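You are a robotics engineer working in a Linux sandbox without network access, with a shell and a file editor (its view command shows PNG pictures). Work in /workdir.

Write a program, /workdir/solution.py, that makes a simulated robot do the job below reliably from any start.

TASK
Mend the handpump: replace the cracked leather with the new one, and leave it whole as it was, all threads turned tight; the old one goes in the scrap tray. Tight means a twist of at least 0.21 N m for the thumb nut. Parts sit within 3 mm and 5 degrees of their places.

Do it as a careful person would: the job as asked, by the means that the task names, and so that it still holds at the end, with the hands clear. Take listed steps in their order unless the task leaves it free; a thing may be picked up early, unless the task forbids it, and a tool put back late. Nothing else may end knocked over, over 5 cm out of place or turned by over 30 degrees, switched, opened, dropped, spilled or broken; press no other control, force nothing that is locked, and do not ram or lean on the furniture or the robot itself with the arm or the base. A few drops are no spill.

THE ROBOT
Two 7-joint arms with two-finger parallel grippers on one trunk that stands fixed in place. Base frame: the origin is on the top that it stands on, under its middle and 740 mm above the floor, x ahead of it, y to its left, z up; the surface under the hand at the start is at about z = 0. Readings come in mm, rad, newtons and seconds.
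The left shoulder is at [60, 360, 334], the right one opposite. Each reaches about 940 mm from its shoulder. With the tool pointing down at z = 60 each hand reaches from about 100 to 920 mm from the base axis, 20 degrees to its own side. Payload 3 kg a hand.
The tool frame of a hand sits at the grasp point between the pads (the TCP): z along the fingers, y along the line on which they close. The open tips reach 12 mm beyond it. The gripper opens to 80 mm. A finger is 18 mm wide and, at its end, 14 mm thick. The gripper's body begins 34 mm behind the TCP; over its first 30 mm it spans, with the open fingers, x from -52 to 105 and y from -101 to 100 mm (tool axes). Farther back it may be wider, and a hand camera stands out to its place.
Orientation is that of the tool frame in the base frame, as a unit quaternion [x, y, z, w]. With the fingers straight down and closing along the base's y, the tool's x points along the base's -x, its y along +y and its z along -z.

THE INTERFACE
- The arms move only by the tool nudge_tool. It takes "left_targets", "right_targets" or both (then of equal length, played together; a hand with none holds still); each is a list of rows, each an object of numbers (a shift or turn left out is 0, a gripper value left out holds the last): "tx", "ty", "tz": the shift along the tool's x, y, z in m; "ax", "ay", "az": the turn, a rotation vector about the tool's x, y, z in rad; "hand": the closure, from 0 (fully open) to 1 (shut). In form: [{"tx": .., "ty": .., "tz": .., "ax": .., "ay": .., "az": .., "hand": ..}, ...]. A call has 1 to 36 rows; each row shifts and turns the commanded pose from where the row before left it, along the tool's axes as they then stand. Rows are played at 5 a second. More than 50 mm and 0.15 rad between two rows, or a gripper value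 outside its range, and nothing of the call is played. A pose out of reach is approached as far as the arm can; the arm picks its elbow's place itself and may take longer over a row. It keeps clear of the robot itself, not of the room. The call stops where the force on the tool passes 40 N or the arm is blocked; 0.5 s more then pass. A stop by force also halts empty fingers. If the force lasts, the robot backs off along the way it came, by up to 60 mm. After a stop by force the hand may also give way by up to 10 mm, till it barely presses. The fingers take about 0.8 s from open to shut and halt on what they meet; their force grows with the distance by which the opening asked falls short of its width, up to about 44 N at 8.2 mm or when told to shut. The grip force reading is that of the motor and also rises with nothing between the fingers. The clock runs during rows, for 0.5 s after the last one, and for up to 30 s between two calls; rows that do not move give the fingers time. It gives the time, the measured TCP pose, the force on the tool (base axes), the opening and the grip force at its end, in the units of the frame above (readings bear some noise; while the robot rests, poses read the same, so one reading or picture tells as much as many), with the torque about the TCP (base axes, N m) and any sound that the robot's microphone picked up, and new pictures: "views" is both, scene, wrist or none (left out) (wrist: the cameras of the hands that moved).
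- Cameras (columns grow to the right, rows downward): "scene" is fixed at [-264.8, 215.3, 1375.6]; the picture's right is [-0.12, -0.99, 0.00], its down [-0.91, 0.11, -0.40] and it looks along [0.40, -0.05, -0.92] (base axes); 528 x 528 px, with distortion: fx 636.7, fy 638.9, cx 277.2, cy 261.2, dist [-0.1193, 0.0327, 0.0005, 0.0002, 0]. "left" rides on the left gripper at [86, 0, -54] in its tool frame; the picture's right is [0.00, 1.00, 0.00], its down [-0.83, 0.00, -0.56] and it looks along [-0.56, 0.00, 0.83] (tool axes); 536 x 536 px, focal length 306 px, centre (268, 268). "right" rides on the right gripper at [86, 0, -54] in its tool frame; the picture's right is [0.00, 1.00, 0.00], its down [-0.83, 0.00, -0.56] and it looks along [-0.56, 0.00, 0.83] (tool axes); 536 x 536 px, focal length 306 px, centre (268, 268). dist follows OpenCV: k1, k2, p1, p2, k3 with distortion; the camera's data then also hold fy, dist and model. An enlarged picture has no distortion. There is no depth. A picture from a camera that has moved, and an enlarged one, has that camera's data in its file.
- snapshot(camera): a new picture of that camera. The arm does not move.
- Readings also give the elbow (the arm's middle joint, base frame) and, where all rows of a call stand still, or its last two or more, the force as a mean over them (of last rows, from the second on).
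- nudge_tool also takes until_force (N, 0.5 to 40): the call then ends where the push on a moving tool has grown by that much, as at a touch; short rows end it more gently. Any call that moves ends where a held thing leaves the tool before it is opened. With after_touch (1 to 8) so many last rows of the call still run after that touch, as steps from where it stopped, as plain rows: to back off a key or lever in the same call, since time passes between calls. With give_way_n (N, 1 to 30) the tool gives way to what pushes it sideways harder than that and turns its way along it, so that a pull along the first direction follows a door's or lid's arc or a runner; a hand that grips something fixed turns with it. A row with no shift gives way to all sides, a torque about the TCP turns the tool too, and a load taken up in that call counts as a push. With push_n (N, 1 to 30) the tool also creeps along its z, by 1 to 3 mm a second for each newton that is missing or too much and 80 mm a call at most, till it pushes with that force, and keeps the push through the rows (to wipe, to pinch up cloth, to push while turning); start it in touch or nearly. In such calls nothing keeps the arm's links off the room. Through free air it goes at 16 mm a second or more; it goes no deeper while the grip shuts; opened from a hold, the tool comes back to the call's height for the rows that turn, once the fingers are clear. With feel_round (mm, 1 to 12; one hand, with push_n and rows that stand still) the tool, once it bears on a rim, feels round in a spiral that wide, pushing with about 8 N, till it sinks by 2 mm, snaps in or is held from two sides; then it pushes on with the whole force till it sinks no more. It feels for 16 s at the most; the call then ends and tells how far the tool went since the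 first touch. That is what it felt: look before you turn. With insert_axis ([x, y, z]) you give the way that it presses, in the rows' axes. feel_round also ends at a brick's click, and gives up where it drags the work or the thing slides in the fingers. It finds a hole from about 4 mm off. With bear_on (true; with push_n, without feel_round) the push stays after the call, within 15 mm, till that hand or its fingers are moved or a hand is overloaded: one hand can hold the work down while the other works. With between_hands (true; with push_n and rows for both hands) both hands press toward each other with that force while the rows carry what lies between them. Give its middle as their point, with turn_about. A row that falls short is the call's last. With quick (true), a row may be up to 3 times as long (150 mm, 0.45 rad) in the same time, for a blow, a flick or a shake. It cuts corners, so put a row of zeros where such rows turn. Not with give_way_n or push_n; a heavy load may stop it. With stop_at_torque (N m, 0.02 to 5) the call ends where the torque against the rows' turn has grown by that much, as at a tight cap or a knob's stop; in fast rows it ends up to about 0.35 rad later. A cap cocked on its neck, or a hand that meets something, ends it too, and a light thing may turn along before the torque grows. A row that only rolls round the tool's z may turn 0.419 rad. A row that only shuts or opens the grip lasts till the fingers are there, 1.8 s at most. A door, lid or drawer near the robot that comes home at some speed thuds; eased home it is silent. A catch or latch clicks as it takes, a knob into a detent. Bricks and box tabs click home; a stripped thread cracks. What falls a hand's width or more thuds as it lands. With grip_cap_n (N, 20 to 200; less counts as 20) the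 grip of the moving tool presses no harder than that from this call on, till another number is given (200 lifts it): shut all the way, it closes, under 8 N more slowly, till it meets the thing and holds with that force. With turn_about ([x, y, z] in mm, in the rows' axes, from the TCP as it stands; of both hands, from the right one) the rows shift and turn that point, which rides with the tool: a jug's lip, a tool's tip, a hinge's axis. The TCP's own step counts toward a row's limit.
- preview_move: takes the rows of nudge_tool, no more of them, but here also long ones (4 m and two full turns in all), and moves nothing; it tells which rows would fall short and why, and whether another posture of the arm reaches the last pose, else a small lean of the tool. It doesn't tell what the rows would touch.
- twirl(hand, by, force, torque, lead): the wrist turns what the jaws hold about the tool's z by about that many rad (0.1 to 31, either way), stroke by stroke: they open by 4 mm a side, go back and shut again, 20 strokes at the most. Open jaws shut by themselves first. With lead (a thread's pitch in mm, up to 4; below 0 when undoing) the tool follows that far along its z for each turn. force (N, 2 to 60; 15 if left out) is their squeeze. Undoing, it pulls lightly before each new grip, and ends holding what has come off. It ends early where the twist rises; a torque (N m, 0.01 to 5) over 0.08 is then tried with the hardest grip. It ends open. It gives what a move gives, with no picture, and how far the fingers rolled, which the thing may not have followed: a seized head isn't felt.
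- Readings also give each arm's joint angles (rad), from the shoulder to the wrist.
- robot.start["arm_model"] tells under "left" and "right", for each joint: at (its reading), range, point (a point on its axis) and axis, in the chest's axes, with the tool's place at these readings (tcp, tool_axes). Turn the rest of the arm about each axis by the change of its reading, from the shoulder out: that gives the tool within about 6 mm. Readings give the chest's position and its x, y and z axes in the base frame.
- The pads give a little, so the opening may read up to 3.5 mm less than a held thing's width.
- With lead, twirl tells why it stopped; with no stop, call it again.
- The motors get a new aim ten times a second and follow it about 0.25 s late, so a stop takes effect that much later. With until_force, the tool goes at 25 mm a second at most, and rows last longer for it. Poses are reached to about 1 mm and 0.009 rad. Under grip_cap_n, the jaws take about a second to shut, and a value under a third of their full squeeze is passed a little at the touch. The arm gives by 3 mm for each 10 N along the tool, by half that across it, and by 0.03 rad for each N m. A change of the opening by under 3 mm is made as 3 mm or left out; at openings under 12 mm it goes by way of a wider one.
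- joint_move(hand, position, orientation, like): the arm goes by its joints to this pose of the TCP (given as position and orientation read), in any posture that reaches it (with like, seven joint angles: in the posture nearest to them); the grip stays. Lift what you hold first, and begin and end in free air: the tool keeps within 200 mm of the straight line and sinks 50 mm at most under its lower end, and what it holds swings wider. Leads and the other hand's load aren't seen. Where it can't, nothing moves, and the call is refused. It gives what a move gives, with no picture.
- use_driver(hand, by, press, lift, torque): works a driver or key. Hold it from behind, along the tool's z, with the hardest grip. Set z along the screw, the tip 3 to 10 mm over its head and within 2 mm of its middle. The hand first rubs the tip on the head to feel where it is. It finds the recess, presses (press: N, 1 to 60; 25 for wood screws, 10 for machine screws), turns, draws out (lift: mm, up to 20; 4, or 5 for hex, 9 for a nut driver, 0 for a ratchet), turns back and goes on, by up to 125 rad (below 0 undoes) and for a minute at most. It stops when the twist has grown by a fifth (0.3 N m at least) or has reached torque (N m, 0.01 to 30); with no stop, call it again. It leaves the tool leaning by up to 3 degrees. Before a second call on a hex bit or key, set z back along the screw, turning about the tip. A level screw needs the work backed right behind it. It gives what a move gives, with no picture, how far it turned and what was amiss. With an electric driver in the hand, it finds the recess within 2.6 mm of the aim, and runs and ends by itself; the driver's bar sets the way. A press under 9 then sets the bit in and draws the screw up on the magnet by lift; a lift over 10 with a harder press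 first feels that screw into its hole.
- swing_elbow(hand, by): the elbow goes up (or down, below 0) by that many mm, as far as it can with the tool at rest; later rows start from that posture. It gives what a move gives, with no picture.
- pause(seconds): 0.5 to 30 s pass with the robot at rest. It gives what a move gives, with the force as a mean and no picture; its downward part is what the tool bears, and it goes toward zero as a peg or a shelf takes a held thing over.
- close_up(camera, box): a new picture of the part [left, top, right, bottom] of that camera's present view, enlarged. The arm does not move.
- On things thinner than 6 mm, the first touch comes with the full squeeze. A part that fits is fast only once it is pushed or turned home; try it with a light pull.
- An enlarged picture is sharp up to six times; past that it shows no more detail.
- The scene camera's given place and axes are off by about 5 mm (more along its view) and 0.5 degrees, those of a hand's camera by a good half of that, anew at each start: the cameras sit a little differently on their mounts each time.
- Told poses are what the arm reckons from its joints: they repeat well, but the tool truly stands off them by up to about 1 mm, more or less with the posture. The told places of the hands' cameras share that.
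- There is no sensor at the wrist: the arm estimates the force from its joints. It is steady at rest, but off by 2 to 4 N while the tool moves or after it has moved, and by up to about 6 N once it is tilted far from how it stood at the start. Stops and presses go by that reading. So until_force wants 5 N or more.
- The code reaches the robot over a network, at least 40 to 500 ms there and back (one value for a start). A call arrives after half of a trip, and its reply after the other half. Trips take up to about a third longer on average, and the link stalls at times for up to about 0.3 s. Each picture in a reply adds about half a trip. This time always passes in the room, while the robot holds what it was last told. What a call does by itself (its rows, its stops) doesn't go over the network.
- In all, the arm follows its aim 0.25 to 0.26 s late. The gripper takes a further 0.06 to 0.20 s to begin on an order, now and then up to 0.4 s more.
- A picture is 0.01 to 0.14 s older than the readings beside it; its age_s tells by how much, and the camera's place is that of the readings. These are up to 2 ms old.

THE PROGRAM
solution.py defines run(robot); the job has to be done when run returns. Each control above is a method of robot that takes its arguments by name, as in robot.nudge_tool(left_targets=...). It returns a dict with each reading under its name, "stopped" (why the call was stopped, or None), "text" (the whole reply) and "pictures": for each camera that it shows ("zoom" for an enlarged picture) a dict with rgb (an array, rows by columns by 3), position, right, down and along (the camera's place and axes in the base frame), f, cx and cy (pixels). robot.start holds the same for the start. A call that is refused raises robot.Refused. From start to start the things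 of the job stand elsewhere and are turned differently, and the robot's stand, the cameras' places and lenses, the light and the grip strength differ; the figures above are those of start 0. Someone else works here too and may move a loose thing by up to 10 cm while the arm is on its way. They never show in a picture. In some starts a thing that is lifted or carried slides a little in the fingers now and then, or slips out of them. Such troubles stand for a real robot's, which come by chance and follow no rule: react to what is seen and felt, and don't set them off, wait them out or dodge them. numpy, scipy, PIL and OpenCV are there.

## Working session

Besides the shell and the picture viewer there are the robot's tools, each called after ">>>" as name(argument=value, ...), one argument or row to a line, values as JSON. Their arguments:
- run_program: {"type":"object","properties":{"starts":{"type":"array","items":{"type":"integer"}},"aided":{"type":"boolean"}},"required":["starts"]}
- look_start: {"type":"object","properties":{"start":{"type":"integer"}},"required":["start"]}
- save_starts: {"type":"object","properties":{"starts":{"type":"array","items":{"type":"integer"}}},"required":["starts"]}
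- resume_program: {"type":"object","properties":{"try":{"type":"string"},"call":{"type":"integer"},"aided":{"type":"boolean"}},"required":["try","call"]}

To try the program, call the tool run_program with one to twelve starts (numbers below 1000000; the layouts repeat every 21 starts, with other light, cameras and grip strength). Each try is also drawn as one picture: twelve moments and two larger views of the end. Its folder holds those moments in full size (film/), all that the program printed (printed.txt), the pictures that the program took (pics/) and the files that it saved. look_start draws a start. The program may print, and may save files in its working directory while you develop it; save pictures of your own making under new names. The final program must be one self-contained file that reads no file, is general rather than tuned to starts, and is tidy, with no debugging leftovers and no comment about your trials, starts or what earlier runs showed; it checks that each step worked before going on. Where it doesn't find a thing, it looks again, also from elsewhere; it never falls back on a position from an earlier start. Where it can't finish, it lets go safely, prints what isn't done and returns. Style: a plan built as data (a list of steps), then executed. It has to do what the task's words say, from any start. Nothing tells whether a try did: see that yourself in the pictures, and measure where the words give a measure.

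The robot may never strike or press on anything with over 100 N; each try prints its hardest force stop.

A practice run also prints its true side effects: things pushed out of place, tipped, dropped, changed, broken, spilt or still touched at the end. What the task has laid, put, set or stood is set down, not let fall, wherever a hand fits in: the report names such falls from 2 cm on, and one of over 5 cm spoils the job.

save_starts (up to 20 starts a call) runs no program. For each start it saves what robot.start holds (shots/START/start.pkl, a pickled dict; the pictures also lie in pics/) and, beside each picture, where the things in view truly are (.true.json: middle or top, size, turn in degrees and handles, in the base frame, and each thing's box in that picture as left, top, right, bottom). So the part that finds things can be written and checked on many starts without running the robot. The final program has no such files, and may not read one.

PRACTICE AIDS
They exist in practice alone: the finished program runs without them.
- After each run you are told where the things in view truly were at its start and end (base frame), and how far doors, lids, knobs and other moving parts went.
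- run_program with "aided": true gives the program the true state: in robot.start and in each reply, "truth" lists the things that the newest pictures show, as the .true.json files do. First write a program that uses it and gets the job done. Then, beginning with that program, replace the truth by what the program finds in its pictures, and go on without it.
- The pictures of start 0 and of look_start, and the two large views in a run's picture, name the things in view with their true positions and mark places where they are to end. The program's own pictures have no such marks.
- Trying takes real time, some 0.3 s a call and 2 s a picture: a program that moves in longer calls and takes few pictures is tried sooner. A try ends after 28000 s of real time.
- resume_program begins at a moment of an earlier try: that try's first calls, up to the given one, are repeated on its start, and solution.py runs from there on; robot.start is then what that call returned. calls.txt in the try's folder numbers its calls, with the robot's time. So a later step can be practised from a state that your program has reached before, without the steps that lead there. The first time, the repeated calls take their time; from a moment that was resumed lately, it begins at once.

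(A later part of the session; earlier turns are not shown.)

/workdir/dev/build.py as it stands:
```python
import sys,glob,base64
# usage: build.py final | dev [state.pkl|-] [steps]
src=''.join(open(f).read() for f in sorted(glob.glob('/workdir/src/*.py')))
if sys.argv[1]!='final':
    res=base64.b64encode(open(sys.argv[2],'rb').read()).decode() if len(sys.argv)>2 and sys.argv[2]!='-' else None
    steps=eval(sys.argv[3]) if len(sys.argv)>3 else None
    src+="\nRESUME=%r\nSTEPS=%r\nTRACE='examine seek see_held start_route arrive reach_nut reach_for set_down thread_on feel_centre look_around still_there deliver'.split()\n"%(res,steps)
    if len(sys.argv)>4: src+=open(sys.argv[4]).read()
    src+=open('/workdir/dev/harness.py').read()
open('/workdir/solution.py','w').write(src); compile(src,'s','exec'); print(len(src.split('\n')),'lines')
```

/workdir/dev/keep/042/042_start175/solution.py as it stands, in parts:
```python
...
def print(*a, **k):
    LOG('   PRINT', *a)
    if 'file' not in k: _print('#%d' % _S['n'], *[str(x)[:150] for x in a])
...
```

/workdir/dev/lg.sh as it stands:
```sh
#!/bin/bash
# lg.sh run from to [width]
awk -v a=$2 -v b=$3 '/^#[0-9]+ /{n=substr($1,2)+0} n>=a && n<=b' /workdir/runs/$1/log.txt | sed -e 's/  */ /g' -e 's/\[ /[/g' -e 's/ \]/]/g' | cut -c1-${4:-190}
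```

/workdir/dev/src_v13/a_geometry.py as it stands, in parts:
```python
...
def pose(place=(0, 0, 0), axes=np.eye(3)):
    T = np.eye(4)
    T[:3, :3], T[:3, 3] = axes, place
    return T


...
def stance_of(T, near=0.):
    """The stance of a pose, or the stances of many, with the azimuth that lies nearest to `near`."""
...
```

>>> run_program(
  starts=[199,200,201,202,203,204,205,206,207,208,209,210],
)

```text
start 199: the program ran to its end; ended at 1489 s after 626 calls; force stops 0; side effects: none; picture: runs/051_start199/film.png
truly, at the start (base frame, mm): new leather middle [156.0, -145.0, 11.0], turned 116.0 degrees; brass pump middle [197.0, 30.0, 156.0], turned -90.0 degrees; thumb nut middle [186.0, 92.0, 89.0], turned -90.0 degrees; thumb nut middle [186.0, -32.0, 89.0], turned -90.0 degrees; scrap top [264.0, 240.0, 4.0], turned -62.0 degrees; pump leaflet middle [405.0, -164.0, 133.0], turned -92.0 degrees
truly, at the end (base frame, mm): new leather middle [186.0, 31.0, 81.0], turned -90.0 degrees; brass pump middle [196.0, 31.0, 156.0], turned -90.0 degrees; thumb nut middle [186.0, 92.0, 89.0], turned -71.0 degrees; thumb nut middle [186.0, -32.0, 89.0], turned -63.0 degrees; cracked leather middle [265.0, 239.0, 15.0], turned -62.0 degrees; scrap top [264.0, 240.0, 4.0], turned -62.0 degrees; pump leaflet middle [405.0, -164.0, 133.0], turned -92.0 degrees
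Done. Twist in N m: left nut 0.58, right nut 0.59

start 200: the program ran to its end; ended at 1721 s after 660 calls; force stops 0; side effects: none; picture: runs/051_start200/film.png
truly, at the start (base frame, mm): new leather middle [121.0, -184.0, 11.0], turned -51.0 degrees; brass pump middle [197.0, 30.0, 156.0], turned -90.0 degrees; thumb nut middle [186.0, 92.0, 89.0], turned -90.0 degrees; thumb nut middle [186.0, -32.0, 89.0], turned -90.0 degrees; cracked leather middle [186.0, 30.0, 81.0], turned -90.0 degrees; scrap top [315.0, 225.0, 4.0], turned -92.0 degrees; pump leaflet middle [467.0, -273.0, 133.0], turned -97.0 degrees; scrap tray middle [315.0, 225.0, 16.0], turned -92.0 degrees
truly, at the end (base frame, mm): new leather middle [186.0, 30.0, 81.0], turned -89.0 degrees; brass pump middle [197.0, 30.0, 156.0], turned -90.0 degrees; thumb nut middle [186.0, 92.0, 89.0], turned -33.0 degrees; thumb nut middle [186.0, -32.0, 89.0], turned -98.0 degrees; cracked leather middle [315.0, 230.0, 15.0], turned -91.0 degrees; scrap top [315.0, 225.0, 4.0], turned -92.0 degrees; pump leaflet middle [467.0, -273.0, 133.0], turned -97.0 degrees
put the left nut on: the left nut is not where it was
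Done. Twist in N m: left nut 0.59, right nut 0.47

start 201: the program ran to its end; ended at 1593 s after 660 calls; force stops 0; side effects: none; picture: runs/051_start201/film.png
truly, at the start (base frame, mm): new leather middle [114.0, -126.0, 11.0], turned -50.0 degrees; brass pump middle [197.0, 30.0, 156.0], turned -90.0 degrees; thumb nut middle [186.0, 92.0, 89.0], turned -90.0 degrees; thumb nut middle [186.0, -32.0, 89.0], turned -90.0 degrees; scrap top [252.0, 263.0, 4.0], turned -78.0 degrees; pump leaflet middle [505.0, -116.0, 133.0], turned -87.0 degrees
truly, at the end (base frame, mm): new leather middle [186.0, 29.0, 81.0], turned -89.0 degrees; brass pump middle [197.0, 29.0, 156.0], turned -90.0 degrees; thumb nut middle [186.0, 92.0, 89.0], turned -120.0 degrees; thumb nut middle [186.0, -32.0, 89.0], turned -77.0 degrees; cracked leather middle [253.0, 265.0, 15.0], turned -78.0 degrees; scrap top [252.0, 263.0, 4.0], turned -78.0 degrees
put the pump back: the pump is not where it was
Done. Twist in N m: left nut 0.45, right nut 0.58

start 202: the program ran to its end; ended at 1514 s after 644 calls; force stops 0; side effects: none; picture: runs/051_start202/film.png
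truly, at the start (base frame, mm): new leather middle [187.0, -209.0, 11.0], turned -110.0 degrees; brass pump middle [197.0, -20.0, 156.0], turned -90.0 degrees; thumb nut middle [186.0, 42.0, 89.0], turned -90.0 degrees; thumb nut middle [186.0, -82.0, 89.0], turned -90.0 degrees; cracked leather middle [186.0, -20.0, 81.0], turned -90.0 degrees; pump leaflet middle [400.0, -382.0, 133.0], turned -93.0 degrees
truly, at the end (base frame, mm): new leather middle [186.0, -19.0, 81.0], turned -90.0 degrees; brass pump middle [197.0, -20.0, 156.0], turned -90.0 degrees; thumb nut middle [186.0, 42.0, 89.0], turned -130.0 degrees; thumb nut middle [186.0, -82.0, 89.0], turned -127.0 degrees; cracked leather middle [246.0, 285.0, 15.0], turned -132.0 degrees; scrap top [243.0, 283.0, 4.0], turned -126.0 degrees; pump leaflet middle [400.0, -382.0, 133.0], turned -93.0 degrees
Done. Twist in N m: left nut 0.55, right nut 0.49

start 203: the program ran to its end; ended at 1601 s after 707 calls; force stops 1, the hardest at 40 N; side effects: none; picture: runs/051_start203/film.png
truly, at the start (base frame, mm): brass pump middle [197.0, 30.0, 156.0], turned -90.0 degrees; thumb nut middle [186.0, 92.0, 89.0], turned -90.0 degrees; thumb nut middle [186.0, -32.0, 89.0], turned -90.0 degrees; cracked leather middle [186.0, 30.0, 81.0], turned -90.0 degrees; pump leaflet middle [404.0, -298.0, 133.0], turned -87.0 degrees
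truly, at the end (base frame, mm): new leather middle [186.0, 30.0, 81.0], turned -90.0 degrees; brass pump middle [198.0, 31.0, 156.0], turned -90.0 degrees; thumb nut middle [186.0, 92.0, 89.0], turned -130.0 degrees; thumb nut middle [186.0, -32.0, 89.0], turned -121.0 degrees; cracked leather middle [337.0, 214.0, 15.0], turned -125.0 degrees; scrap top [339.0, 215.0, 4.0], turned -125.0 degrees; pump leaflet middle [404.0, -298.0, 133.0], turned -87.0 degrees
undo the right nut: the left arm stopped: stopped in row 13 (left hand): the force on the tool passed its limit at 40 N (the readings are from after the stop); the commanded pose is now the measured one
Done. Twist in N m: left nut 0.55, right nut 0.71

start 204: the program ran to its end; ended at 2147 s after 1015 calls; force stops 0; side effects: none; picture: runs/051_start204/film.png
truly, at the start (base frame, mm): new leather middle [170.0, -113.0, 11.0], turned -43.0 degrees; brass pump middle [147.0, 80.0, 156.0], turned -90.0 degrees; thumb nut middle [136.0, 142.0, 89.0], turned -90.0 degrees; thumb nut middle [136.0, 18.0, 89.0], turned -90.0 degrees; cracked leather middle [136.0, 80.0, 81.0], turned -90.0 degrees; pump leaflet middle [446.0, -100.0, 133.0], turned -91.0 degrees; scrap tray middle [241.0, 350.0, 16.0], turned -75.0 degrees
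truly, at the end (base frame, mm): new leather middle [136.0, 79.0, 81.0], turned -90.0 degrees; brass pump middle [148.0, 80.0, 156.0], turned -90.0 degrees; thumb nut middle [136.0, 142.0, 89.0], turned -112.0 degrees; thumb nut middle [136.0, 18.0, 89.0], turned 83.0 degrees; cracked leather middle [233.0, 350.0, 15.0], turned -57.0 degrees; scrap top [224.0, 347.0, 4.0], turned -82.0 degrees
lay the right nut aside: the left arm stopped: stopped in row 25 (left hand): the held thing left the tool; the commanded pose is now the measured one
put the pump back: the left arm stopped: stopped in row 6 (left hand): the held thing left the tool; the commanded pose is now the measured one
Done. Twist in N m: left nut 0.47, right nut 0.56

start 205: the program ran to its end; ended at 1958 s after 803 calls; force stops 0; side effects: none; picture: runs/051_start205/film.png
truly, at the start (base frame, mm): new leather middle [78.0, -171.0, 11.0], turned -126.0 degrees; brass pump middle [147.0, 80.0, 156.0], turned -90.0 degrees; thumb nut middle [136.0, 142.0, 89.0], turned -90.0 degrees; thumb nut middle [136.0, 18.0, 89.0], turned -90.0 degrees; cracked leather middle [136.0, 80.0, 81.0], turned -90.0 degrees; scrap top [308.0, 334.0, 4.0], turned -120.0 degrees; pump leaflet middle [414.0, -194.0, 133.0], turned -107.0 degrees; scrap tray middle [308.0, 334.0, 16.0], turned -120.0 degrees
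truly, at the end (base frame, mm): new leather middle [136.0, 81.0, 81.0], turned -90.0 degrees; brass pump middle [146.0, 80.0, 156.0], turned -90.0 degrees; thumb nut middle [136.0, 142.0, 89.0], turned -114.0 degrees; thumb nut middle [136.0, 18.0, 89.0], turned -153.0 degrees; cracked leather middle [309.0, 331.0, 15.0], turned -121.0 degrees; scrap top [308.0, 334.0, 4.0], turned -120.0 degrees; pump leaflet middle [414.0, -194.0, 133.0], turned -107.0 degrees
Done. Twist in N m: left nut 0.70, right nut 0.53

start 206: the program ran to its end; ended at 1883 s after 868 calls; force stops 0; side effects: none; picture: runs/051_start206/film.png
truly, at the start (base frame, mm): new leather middle [7.0, -177.0, 11.0], turned -53.0 degrees; brass pump middle [147.0, -20.0, 156.0], turned -90.0 degrees; thumb nut middle [136.0, 42.0, 89.0], turned -90.0 degrees; thumb nut middle [136.0, -82.0, 89.0], turned -90.0 degrees; cracked leather middle [136.0, -20.0, 81.0], turned -90.0 degrees; scrap top [278.0, 275.0, 4.0], turned -79.0 degrees; pump leaflet middle [387.0, -370.0, 133.0], turned -99.0 degrees
truly, at the end (base frame, mm): new leather middle [137.0, -19.0, 81.0], turned -90.0 degrees; brass pump middle [147.0, -19.0, 156.0], turned -90.0 degrees; thumb nut middle [136.0, 42.0, 89.0], turned -143.0 degrees; thumb nut middle [136.0, -82.0, 89.0], turned -128.0 degrees; cracked leather middle [276.0, 277.0, 15.0], turned -91.0 degrees; scrap top [278.0, 275.0, 4.0], turned -79.0 degrees; pump leaflet middle [387.0, -370.0, 133.0], turned -99.0 degrees
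the left arm does not get there
the left arm does not get there
the left arm does not get there
the left arm does not get there
Done. Twist in N m: left nut 0.73, right nut 0.69

start 207: the program ran to its end; ended at 1599 s after 676 calls; force stops 0; side effects: none; picture: runs/051_start207/film.png
truly, at the start (base frame, mm): new leather middle [173.0, -226.0, 11.0], turned -79.0 degrees; brass pump middle [197.0, 30.0, 156.0], turned -90.0 degrees; thumb nut middle [186.0, 92.0, 89.0], turned -90.0 degrees; thumb nut middle [186.0, -32.0, 89.0], turned -90.0 degrees; cracked leather middle [186.0, 30.0, 81.0], turned -90.0 degrees; scrap top [366.0, 209.0, 4.0], turned -92.0 degrees; pump leaflet middle [477.0, -202.0, 133.0], turned -75.0 degrees; scrap tray middle [366.0, 209.0, 16.0], turned -92.0 degrees
truly, at the end (base frame, mm): new leather middle [186.0, 30.0, 81.0], turned -89.0 degrees; brass pump middle [197.0, 29.0, 156.0], turned -90.0 degrees; thumb nut middle [186.0, 92.0, 89.0], turned -129.0 degrees; thumb nut middle [186.0, -32.0, 89.0], turned -141.0 degrees; cracked leather middle [364.0, 208.0, 15.0], turned -86.0 degrees; scrap top [366.0, 209.0, 4.0], turned -92.0 degrees; pump leaflet middle [477.0, -202.0, 133.0], turned -75.0 degrees
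Done. Twist in N m: left nut 0.38, right nut 0.61

start 208: the program ran to its end; ended at 1637 s after 733 calls; force stops 0; side effects: none; picture: runs/051_start208/film.png
truly, at the start (base frame, mm): new leather middle [226.0, -304.0, 11.0], turned 153.0 degrees; brass pump middle [197.0, -70.0, 156.0], turned -90.0 degrees; thumb nut middle [186.0, -8.0, 89.0], turned -90.0 degrees; thumb nut middle [186.0, -132.0, 89.0], turned -90.0 degrees; scrap top [228.0, 203.0, 4.0], turned -57.0 degrees; pump leaflet middle [499.0, -307.0, 133.0], turned -98.0 degrees
truly, at the end (base frame, mm): new leather middle [186.0, -69.0, 81.0], turned -91.0 degrees; brass pump middle [197.0, -69.0, 156.0], turned -90.0 degrees; thumb nut middle [186.0, -8.0, 89.0], turned -156.0 degrees; thumb nut middle [186.0, -132.0, 89.0], turned -124.0 degrees; cracked leather middle [231.0, 205.0, 15.0], turned -58.0 degrees; scrap top [228.0, 203.0, 4.0], turned -57.0 degrees; pump leaflet middle [499.0, -307.0, 133.0], turned -98.0 degrees
put the right nut on: the jaws do not hold the right nut
Done. Twist in N m: left nut 0.48, right nut 0.63

start 209: the program ran to its end; ended at 1493 s after 631 calls; force stops 0; side effects: none; picture: runs/051_start209/film.png
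truly, at the start (base frame, mm): new leather middle [89.0, -156.0, 11.0], turned 143.0 degrees; brass pump middle [197.0, 30.0, 156.0], turned -90.0 degrees; thumb nut middle [186.0, 92.0, 89.0], turned -90.0 degrees; thumb nut middle [186.0, -32.0, 89.0], turned -90.0 degrees; cracked leather middle [186.0, 30.0, 81.0], turned -90.0 degrees; scrap top [290.0, 234.0, 4.0], turned -62.0 degrees; pump leaflet middle [465.0, -239.0, 133.0], turned -98.0 degrees; scrap tray middle [290.0, 234.0, 16.0], turned -62.0 degrees
truly, at the end (base frame, mm): new leather middle [186.0, 31.0, 81.0], turned -90.0 degrees; brass pump middle [196.0, 30.0, 156.0], turned -90.0 degrees; thumb nut middle [186.0, 92.0, 89.0], turned -118.0 degrees; thumb nut middle [186.0, -32.0, 89.0], turned -127.0 degrees; cracked leather middle [293.0, 237.0, 15.0], turned -62.0 degrees; scrap top [290.0, 234.0, 4.0], turned -62.0 degrees; pump leaflet middle [465.0, -239.0, 133.0], turned -98.0 degrees
Done. Twist in N m: left nut 0.45, right nut 0.57

start 210: the program ran to its end; ended at 1560 s after 706 calls; force stops 0; side effects: none; picture: runs/051_start210/film.png
truly, at the start (base frame, mm): new leather middle [138.0, -95.0, 11.0], turned 149.0 degrees; brass pump middle [197.0, 80.0, 156.0], turned -90.0 degrees; thumb nut middle [186.0, 142.0, 89.0], turned -90.0 degrees; thumb nut middle [186.0, 18.0, 89.0], turned -90.0 degrees; cracked leather middle [186.0, 80.0, 81.0], turned -90.0 degrees; scrap top [272.0, 355.0, 4.0], turned -116.0 degrees; pump leaflet middle [488.0, -112.0, 133.0], turned -85.0 degrees; scrap tray middle [272.0, 355.0, 16.0], turned -116.0 degrees
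truly, at the end (base frame, mm): new leather middle [186.0, 80.0, 81.0], turned -91.0 degrees; brass pump middle [197.0, 80.0, 156.0], turned -90.0 degrees; thumb nut middle [186.0, 142.0, 89.0], turned -64.0 degrees; thumb nut middle [186.0, 18.0, 89.0], turned -151.0 degrees; cracked leather middle [276.0, 354.0, 15.0], turned -116.0 degrees; scrap top [272.0, 355.0, 4.0], turned -116.0 degrees
the right arm does not get there
Done. Twist in N m: left nut 0.79, right nut 0.61
```

```bash
cd /workdir; ls runs/051_start203; sed -n 1,75p runs/051_start203/calls.txt | cut -c1-220
```

```text
calls.txt
film
film.png
pics
printed.txt
solution.py
1 1.8 s joint_move
2 3.0 s joint_move
3 4.9 s joint_move
4 5.0 s snapshot
5 5.3 s snapshot
6 6.5 s nudge_tool
7 6.6 s snapshot
8 7.8 s nudge_tool
9 8.0 s snapshot
10 8.3 s snapshot
11 8.6 s snapshot
12 13.0 s close_up
13 13.2 s close_up
14 14.0 s close_up
15 14.2 s close_up
16 15.0 s close_up
17 15.2 s close_up
18 15.9 s snapshot
19 16.2 s snapshot
20 18.3 s close_up
21 18.6 s close_up
22 18.9 s close_up
23 19.2 s close_up
24 21.0 s close_up
25 21.3 s close_up
26 21.6 s close_up
27 21.9 s close_up
28 26.2 s close_up
29 26.4 s close_up
30 26.9 s close_up
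31 27.2 s close_up
32 27.7 s close_up
33 27.9 s close_up
34 28.4 s snapshot
35 28.7 s snapshot
36 29.0 s close_up
37 29.3 s close_up
38 31.1 s joint_move
39 32.3 s joint_move
40 37.6 s nudge_tool
41 40.3 s joint_move
42 42.4 s joint_move
43 44.6 s joint_move
44 46.0 s joint_move
45 46.2 s preview_move
46 46.3 s close_up
47 47.3 s nudge_tool
48 50.2 s nudge_tool
49 53.2 s nudge_tool
50 57.5 s nudge_tool
51 58.8 s nudge_tool
52 61.9 s nudge_tool
53 63.6 s joint_move
54 65.7 s joint_move
55 67.7 s joint_move
56 69.8 s joint_move
57 71.0 s joint_move
58 71.2 s snapshot
59 71.4 s snapshot
60 71.7 s close_up
61 72.0 s close_up
62 72.4 s close_up
63 72.6 s close_up
64 74.4 s joint_move
65 75.7 s joint_move
66 80.7 s nudge_tool
67 94.4 s joint_move
68 96.5 s joint_move
69 98.6 s joint_move
70 103.2 s joint_move
71 105.0 s joint_move
72 106.3 s joint_move
73 107.7 s joint_move
74 112.5 s joint_move
75 113.6 s joint_move
```

View /workdir/runs/051_start203/film.png

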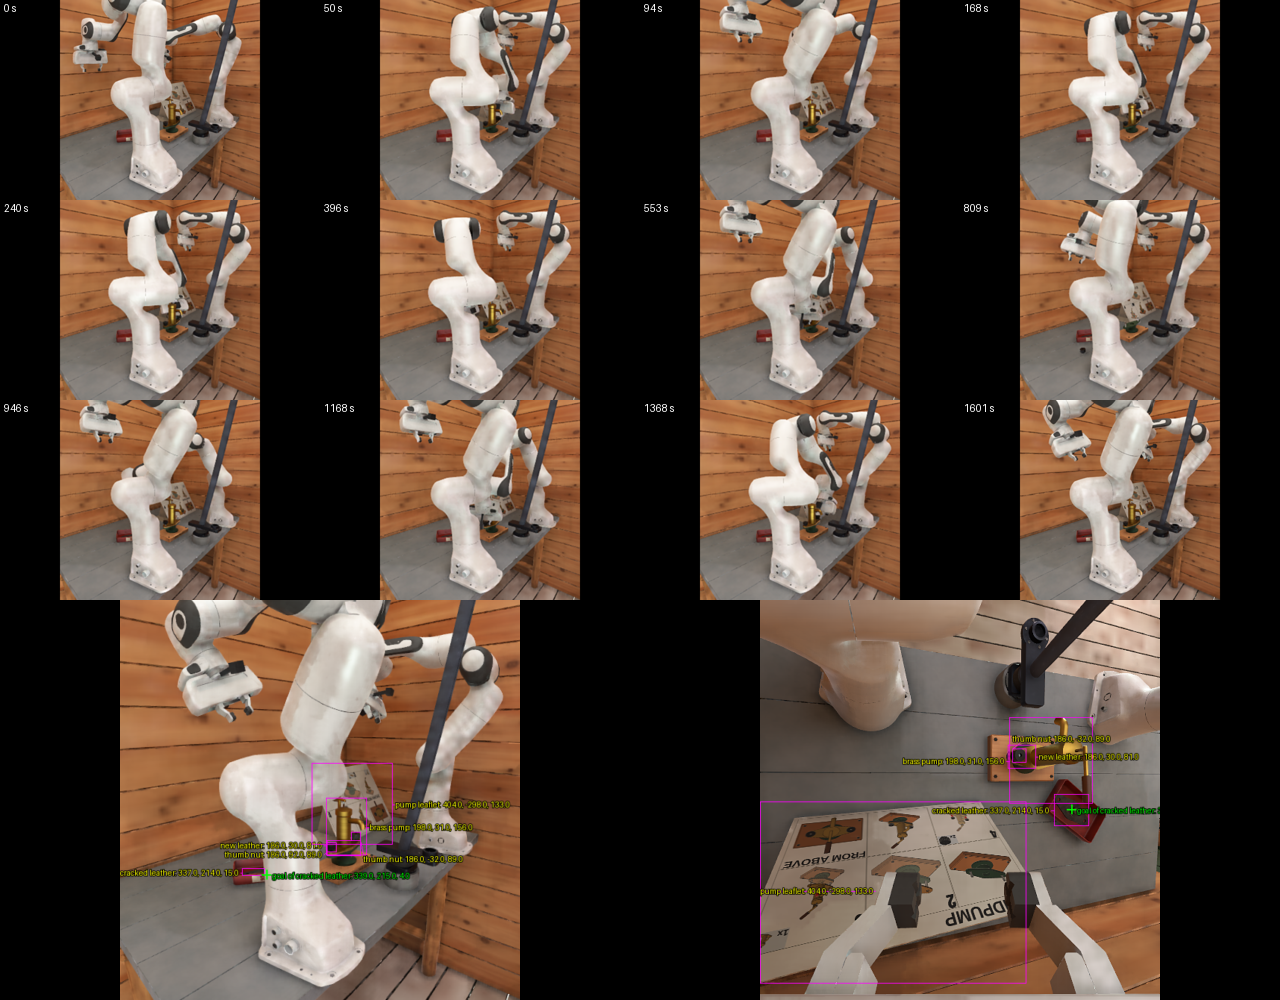

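```bash
cd /workdir; python3 dev/build.py dev - 2
```

```text
2086 lines
```

>>> run_program(
  starts=[203],
  aided=true,
)

```text
start 203: the program ran to its end; ended at 251 s after 92 calls; force stops 0; side effects: none; picture: runs/052_start203/film.png
truly, at the start (base frame, mm): brass pump middle [197.0, 30.0, 156.0], turned -90.0 degrees; thumb nut middle [186.0, 92.0, 89.0], turned -90.0 degrees; thumb nut middle [186.0, -32.0, 89.0], turned -90.0 degrees; cracked leather middle [186.0, 30.0, 81.0], turned -90.0 degrees; pump leaflet middle [404.0, -298.0, 133.0], turned -87.0 degrees
truly, at the end (base frame, mm): new leather middle [116.0, -194.0, 11.0], turned 147.0 degrees; brass pump middle [197.0, 30.0, 156.0], turned -90.0 degrees; thumb nut middle [186.0, 92.0, 89.0], turned -90.0 degrees; thumb nut middle [186.0, -32.0, 97.0], turned -85.0 degrees; cracked leather middle [186.0, 30.0, 81.0], turned -90.0 degrees; scrap top [339.0, 215.0, 4.0], turned -125.0 degrees; pump leaflet middle [404.0, -298.0, 133.0], turned -87.0 degrees
#92 Done. Twist in N m:
```

```bash
cd /workdir; cp dev/final_v13.py solution.py; sh dev/lg.sh 052_start203 38 60 260; sh dev/lg.sh 052_start203 70 86 220
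```

```text
#38 close l tNone 
#39 close r tNone 
 > examine . tray (339.9 216.3 -0.0 y55.0 t0.0) -> (340.0 216.3 -0.0 y55.0 t0.0) share 0.79 n 49 [0.1s]
 > still_there tray . -> True [0.2s]
 > still_there new leather . -> True [0.1s]
 > still_there leaflet . -> True [0.2s]
=== step 1 ('right nut',) after call 39
#40 joint l t28.6 r0 [326.6 360.4 550.1 179.9 -15.87 -0.13] F[-0.6 -0.7 -0.7] Tz-0.37 w80.0 g0 
#41 joint r t29.8 r0 [326.9 -360. 550. -179.97 -15.87 -0.23] F[0.4 -0.2 1.2] Tz0.00 w80.0 g0 
#42 nudge l t34.7 r1 [326.7 360.1 549.8 179.79 -15.98 -0.15] e[0.1 0.08 -0.44] lag-0.22 F[-0.4 -0.1 -0.2] Tz-0.34 w40.0 g0 
#43 joint l t37.1 r0 [378.4 220.8 464.2 109.77 -17.86 -12.47] F[-1.2 -1.4 0.3] Tz-0.33 w40.0 g0 
#44 joint l t39.1 r0 [337.3 70.6 359. 34.32 -2.45 -26.99] F[-0.3 -0.6 0.] Tz-0.28 w40.0 g0 
#45 joint l t41.1 r0 [205.2 -38.7 248.1 -46.56 25.4 -17.21] F[-0.3 -0.9 0.9] Tz-0.31 w40.0 g0 
#46 joint l t42.7 r0 [193. -59.2 160.1 -77.5 25.24 0.11] F[0.2 -0.8 0.3] Tz-0.26 w40.0 g0 
#47 previ l tNone ['every row is in reach']
 > arrive left right nut [0.88 0.2 0.4 2.27 -0.12 1.13 -3.13] [0.88 0.2 0.4 2.27 -0.12 1.13 -3.13] . -> True [0.5s]
#48 close l tNone scrap t[339 215 16] y-125 t0 
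 > examine . right nut (186.2 -30.0 79.0 y-89.5 t0.0) 1.4 -> (185.0 -30.1 79.0 y-89.5 t0.0) share 0.92 n 59 [0.1s]
#49 nudge l t44.1 r1 [190.3 -52.5 145.9 -77.5 25.24 0.11] e[0.22 0.35 -0.4] lag0.04 F[0.8 -0.3 2.1] Tz-0.17 w40.0 g0 
#50 nudge l t47.0 r11 [184.9 -29.9 96.2 -77.5 25.24 0.11] e[-0.16 0.25 -0.25] lag0.04 F[-0.4 0.1 2.5] Tz-0.10 w40.0 g0 
 > reach_for left right nut (186.2 -30.0 79.0 y-89.5 t0.0) [186.17 -30.04 96.51 -77.54 25. -0.] -> (7.6 -0.1 15.4 y13.3 t154.8) [0.1s]
#51 nudge l t50.1 r9 [184.9 -31.5 96.1 -37.75 25.12 0.05] e[-0.12 -1.43 -0.4] lag-0.21 F[-1.4 -4.6 1.3] Tz0.11 w27.0 g45 
#52 nudge l t54.1 r14 [186.2 -31.1 96.4 -117.73 24.82 -0.01] e[1.18 -1.03 -0.1] lag-0.20 F[3.1 -4.2 -0.2] Tz-0.08 w26.7 g45 
 > feel_centre left right nut 40 -> [185.67 -32.1 96.5 -77.54 25. -0.] [0.0s]
 > reach_nut right nut -> left [185.67 -32.1 96.5 -77.54 25. -0.] 40 [4.2s]
#53 nudge l t57.7 r15 [184.9 -31.7 96.5 -37.33 25.01 0.29] e[-0.78 0.41 -3.26] lag0.22 F[-0.2 0.9 -9.7] Tz-0.02 w26.7 g44 
#54 nudge l t64.7 r27 [186. -32.5 96.6 -37.35 25.05 0.18] e[0.26 -0.41 -3.47] lag0.19 F[2.9 -4. -6.7] Tz-0.27 w26.6 g45 
#55 nudge l t71.7 r27 [185.8 -32.6 97.6 -37.32 24.77 0.32] e[0.16 -0.5 -2.7] lag0.22 F[3. -4. -9.2] Tz-0.32 w26.7 g45 
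#56 nudge l t78.7 r27 [185.6 -32.4 97.4 -37.24 25.06 0.16] e[-0.11 -0.29 -3.21] lag0.30 F[2.1 -3. -9.3] Tz-0.32 w27.0 g45 
#57 nudge l t85.6 r27 [185.9 -32.6 97.6 -37.37 24.84 0.11] e[0.22 -0.49 -3.23] lag0.18 F[2.4 -4.2 -9.6] Tz-0.22 w26.9 g46 
#58 nudge l t92.3 r27 [185.3 -32.3 97.9 -37.25 25. -0.36] e[-0.33 -0.19 -3.29] lag0.29 F[1.7 -3.6 -8.1] Tz-0.48 w26.7 g45 
#59 nudge l t99.2 r27 [185.9 -32.4 98.3 -37.28 24.88 -0.02] e[0.24 -0.3 -3.11] lag0.26 F[1.2 -3.5 -9.2] Tz-0.24 w26.4 g45 
#60 nudge l t106.2 r27 [185.8 -32.4 98.4 -37.42 24.8 -0.14] e[0.09 -0.29 -3.33] lag0.12 F[3.2 -2.4 -8.6] Tz-0.39 w27.0 g45 
#70 nudge l t173.9 r27 [185.5 -32. 101.6 -37.35 25.05 0.18] e[-0.12 0.12 -2.94] lag0.19 F[1.2 -3.2 -9.8] Tz-0.32 w26.9 g45 
#71 nudge l t180.9 r27 [185.8 -32.3 102. -37.27 24.99 0.02] e[0.1 -0.21 -2.77] lag0.27 F[1. -4.3 -9.3] Tz-0.39 w26.2 g45 
#72 nudge l t187.8 r27 [186. -32.4 101.8 -37.55 25.03 -0.04] e[0.32 -0.27 -3.28] lag-0.00 F[1.4 -4.3 -9.] Tz-0.28 w26.2 g45 
#73 nudge l t194.7 r27 [185.7 -32.1 102. -37.46 24.93 0.17] e[0.03 -0.03 -3.35] lag0.08 F[1.4 -3.9 -9.6] Tz-0.24 w27.0 g45 
#74 nudge l t201.5 r27 [185.9 -32.2 102.4 -37.33 24.95 -0.23] e[0.21 -0.11 -3.26] lag0.21 F[1.2 -3. -9.5] Tz-0.44 w27.0 g46 
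#75 nudge l t208.4 r27 [186. -32.5 103.2 -37.38 24.98 0.04] e[0.34 -0.41 -2.69] lag0.16 F[0.6 -3.1 -5.3] Tz-0.17 w26.6 g45 
#76 nudge l t215.5 r27 [185.5 -32.1 103. -37.37 24.84 0.11] e[-0.21 0. -3.2] lag0.18 F[1.3 -2.7 -9.1] Tz-0.40 w26.6 g45 
#77 nudge l t222.4 r27 [186. -32.4 103.4 -37.31 24.92 -0.13] e[0.27 -0.31 -3.02] lag0.24 F[1.6 -4.7 -9.6] Tz-0.39 w26.6 g45 
#78 nudge l t229.2 r27 [185.8 -32.3 103.4 -37.46 24.93 0.17] e[0.13 -0.26 -3.29] lag0.08 F[2.1 -2.4 -9.3] Tz-0.30 w27.0 g45 
#79 nudge l t235.8 r27 [185.5 -32.5 107. -37.64 24.88 0.06] e[-0.15 -0.43 -0.] lag-0.09 F[-0.5 -0.5 -1.] Tz-0.38 w26.9 g46 
#80 nudge l t236.7 r1 [185.6 -32.4 104.4 -37.64 24.88 0.06] e[-0.08 -0.31 0.39] lag-0.09 F[0.1 -0.1 0.1] Tz-0.09 w26.9 g45 
#81 nudge l t238.0 r2 [185.6 -32.4 104.3 -37.64 24.88 0.06] e[-0.08 -0.31 0.29] lag-0.09 F[0. -0.1 0.1] Tz-0.09 w39.8 g0 
#82 nudge l t240.8 r11 [192.1 -61.1 167.5 -77.35 24.99 0.03] e[0.04 -0.12 0.05] lag0.19 F[0. -0.4 0.4] Tz-0.23 w39.8 g0 
#83 joint l t243.5 r0 [267.2 -17.7 325.5 12.3 3.37 -15.04] F[-1.2 -0.8 1.3] Tz-0.47 w39.8 g0 
#84 joint l t246.1 r0 [277.1 66. 475.2 96.76 1.78 -9.77] F[0.3 -1.2 0.] Tz-0.30 w39.8 g0 
#85 joint l t248.1 r0 [297.5 301.8 472.8 -179.73 -29.52 -18.62] F[0.5 -1.6 0.4] Tz-0.39 w39.8 g0 
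#86 joint r t249.3 r0 [297.7 -301.3 473. 179.67 -29.76 18.72] F[-1. -2.8 2.9] Tz-0.09 w80.0 g0 
```

```bash
cd /workdir; cat src/a_geometry.py > solution.py; cat >> solution.py <<'E'
def run(robot):
    r = robot.start
    T = pose(r['left_position'], Rotation.from_quat(r['left_orientation']).as_matrix())
    print(stance_of(T).round(1), r['left_wrist_force'], r['left_wrist_torque'], r['left_gripper_width'], r['left_joint angles'], r['left_elbow'])
    print(r['text'][:300])
    robot.snapshot(camera='left'); robot.snapshot(camera='right'); robot.snapshot(camera='scene')
E
```

```text
(no output)
```

>>> resume_program(
  try="051_start203",
  call=49,
  aided=true,
)

```text
start 203: the program ran to its end; ended at 54 s after 3 calls; force stops 0; side effects: rp nut1 is still touched; picture: runs/053_start203/film.png
truly, at the start (base frame, mm): brass pump middle [197.0, 30.0, 156.0], turned -90.0 degrees; thumb nut middle [186.0, 92.0, 89.0], turned -90.0 degrees; thumb nut middle [186.0, -32.0, 89.0], turned -90.0 degrees; cracked leather middle [186.0, 30.0, 81.0], turned -90.0 degrees; pump leaflet middle [404.0, -298.0, 133.0], turned -87.0 degrees
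truly, at the end (base frame, mm): new leather middle [116.0, -194.0, 11.0], turned 147.0 degrees; brass pump middle [197.0, 30.0, 156.0], turned -90.0 degrees; thumb nut middle [186.0, 92.0, 89.0], turned -90.0 degrees; thumb nut middle [186.0, -32.0, 90.0], turned -90.0 degrees; cracked leather middle [186.0, 30.0, 81.0], turned -90.0 degrees; scrap tray middle [339.0, 215.0, 16.0], turned -125.0 degrees; pump leaflet middle [404.0, -298.0, 133.0], turned -87.0 degrees
[184.2 -31.1  96.3 -37.9  25.    0. ] [-3.7, -5.1, 0.6] [0.14, 0.04, -0.37] 27.0 [0.798, 0.255, 0.384, 2.428, 0.157, 0.862, -2.74] [145.1, 228.0, 620.0]
time: 53.2
left_position: [184.2, -31.1, 96.3]
left_orientation: [0.923, -0.317, -0.205, -0.07]
left_wrist_force: [-3.7, -5.1, 0.6]
left_mean force: [-1.95, -2.66, 0.26]
left_wrist_torque: [0.14, 0.04, -0.37]
left_gripper_width: 27.0
left_grasp_force: 45.4
left_joint angles: [0.798, 0.255, 0.384, 2.
```

>>> resume_program(
  try="051_start203",
  call=50,
  aided=true,
)

```text
start 203: the program ran to its end; ended at 58 s after 3 calls; force stops 1, the hardest at 40 N; side effects: rp nut1 is still touched; picture: runs/054_start203/film.png
truly, at the start (base frame, mm): brass pump middle [197.0, 30.0, 156.0], turned -90.0 degrees; thumb nut middle [186.0, 92.0, 89.0], turned -90.0 degrees; thumb nut middle [186.0, -32.0, 89.0], turned -90.0 degrees; cracked leather middle [186.0, 30.0, 81.0], turned -90.0 degrees; pump leaflet middle [404.0, -298.0, 133.0], turned -87.0 degrees
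truly, at the end (base frame, mm): new leather middle [116.0, -194.0, 11.0], turned 147.0 degrees; brass pump middle [197.0, 30.0, 156.0], turned -90.0 degrees; thumb nut middle [186.0, 92.0, 89.0], turned -90.0 degrees; thumb nut middle [186.0, -32.0, 89.0], turned -90.0 degrees; cracked leather middle [186.0, 30.0, 81.0], turned -90.0 degrees; scrap tray middle [339.0, 215.0, 16.0], turned -125.0 degrees; pump leaflet middle [404.0, -298.0, 133.0], turned -87.0 degrees
[ 186.6  -30.7   96.6 -118.1   24.9    0. ] [-0.2, -1.3, -0.3] [-0.12, 0.11, -0.34] 26.7 [0.853, 0.253, 0.478, 2.442, -0.522, 0.888, -3.447] [130.1, 222.0, 622.0]
time: 57.5
left_position: [186.6, -30.7, 96.6]
left_orientation: [-0.502, 0.837, 0.111, 0.185]
left_wrist_force: [-0.2, -1.3, -0.3]
left_mean force: [0.09, -1.74, 0.14]
left_wrist_torque: [-0.12, 0.11, -0.34]
left_gripper_width: 26.7
left_grasp_force: 45.4
left_joint angles: [0.853, 0.253, 0.478, 2.
```

```bash
cd /workdir; cp dev/final_v13.py solution.py; ls runs/054_start203/pics | tail -6
```

```text
062_left.json
062_left.png
063_right.json
063_right.png
064_scene.json
064_scene.png
```

```bash
cd /workdir; cmp solution.py runs/051_start203/solution.py && echo same
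```

```text
same
```

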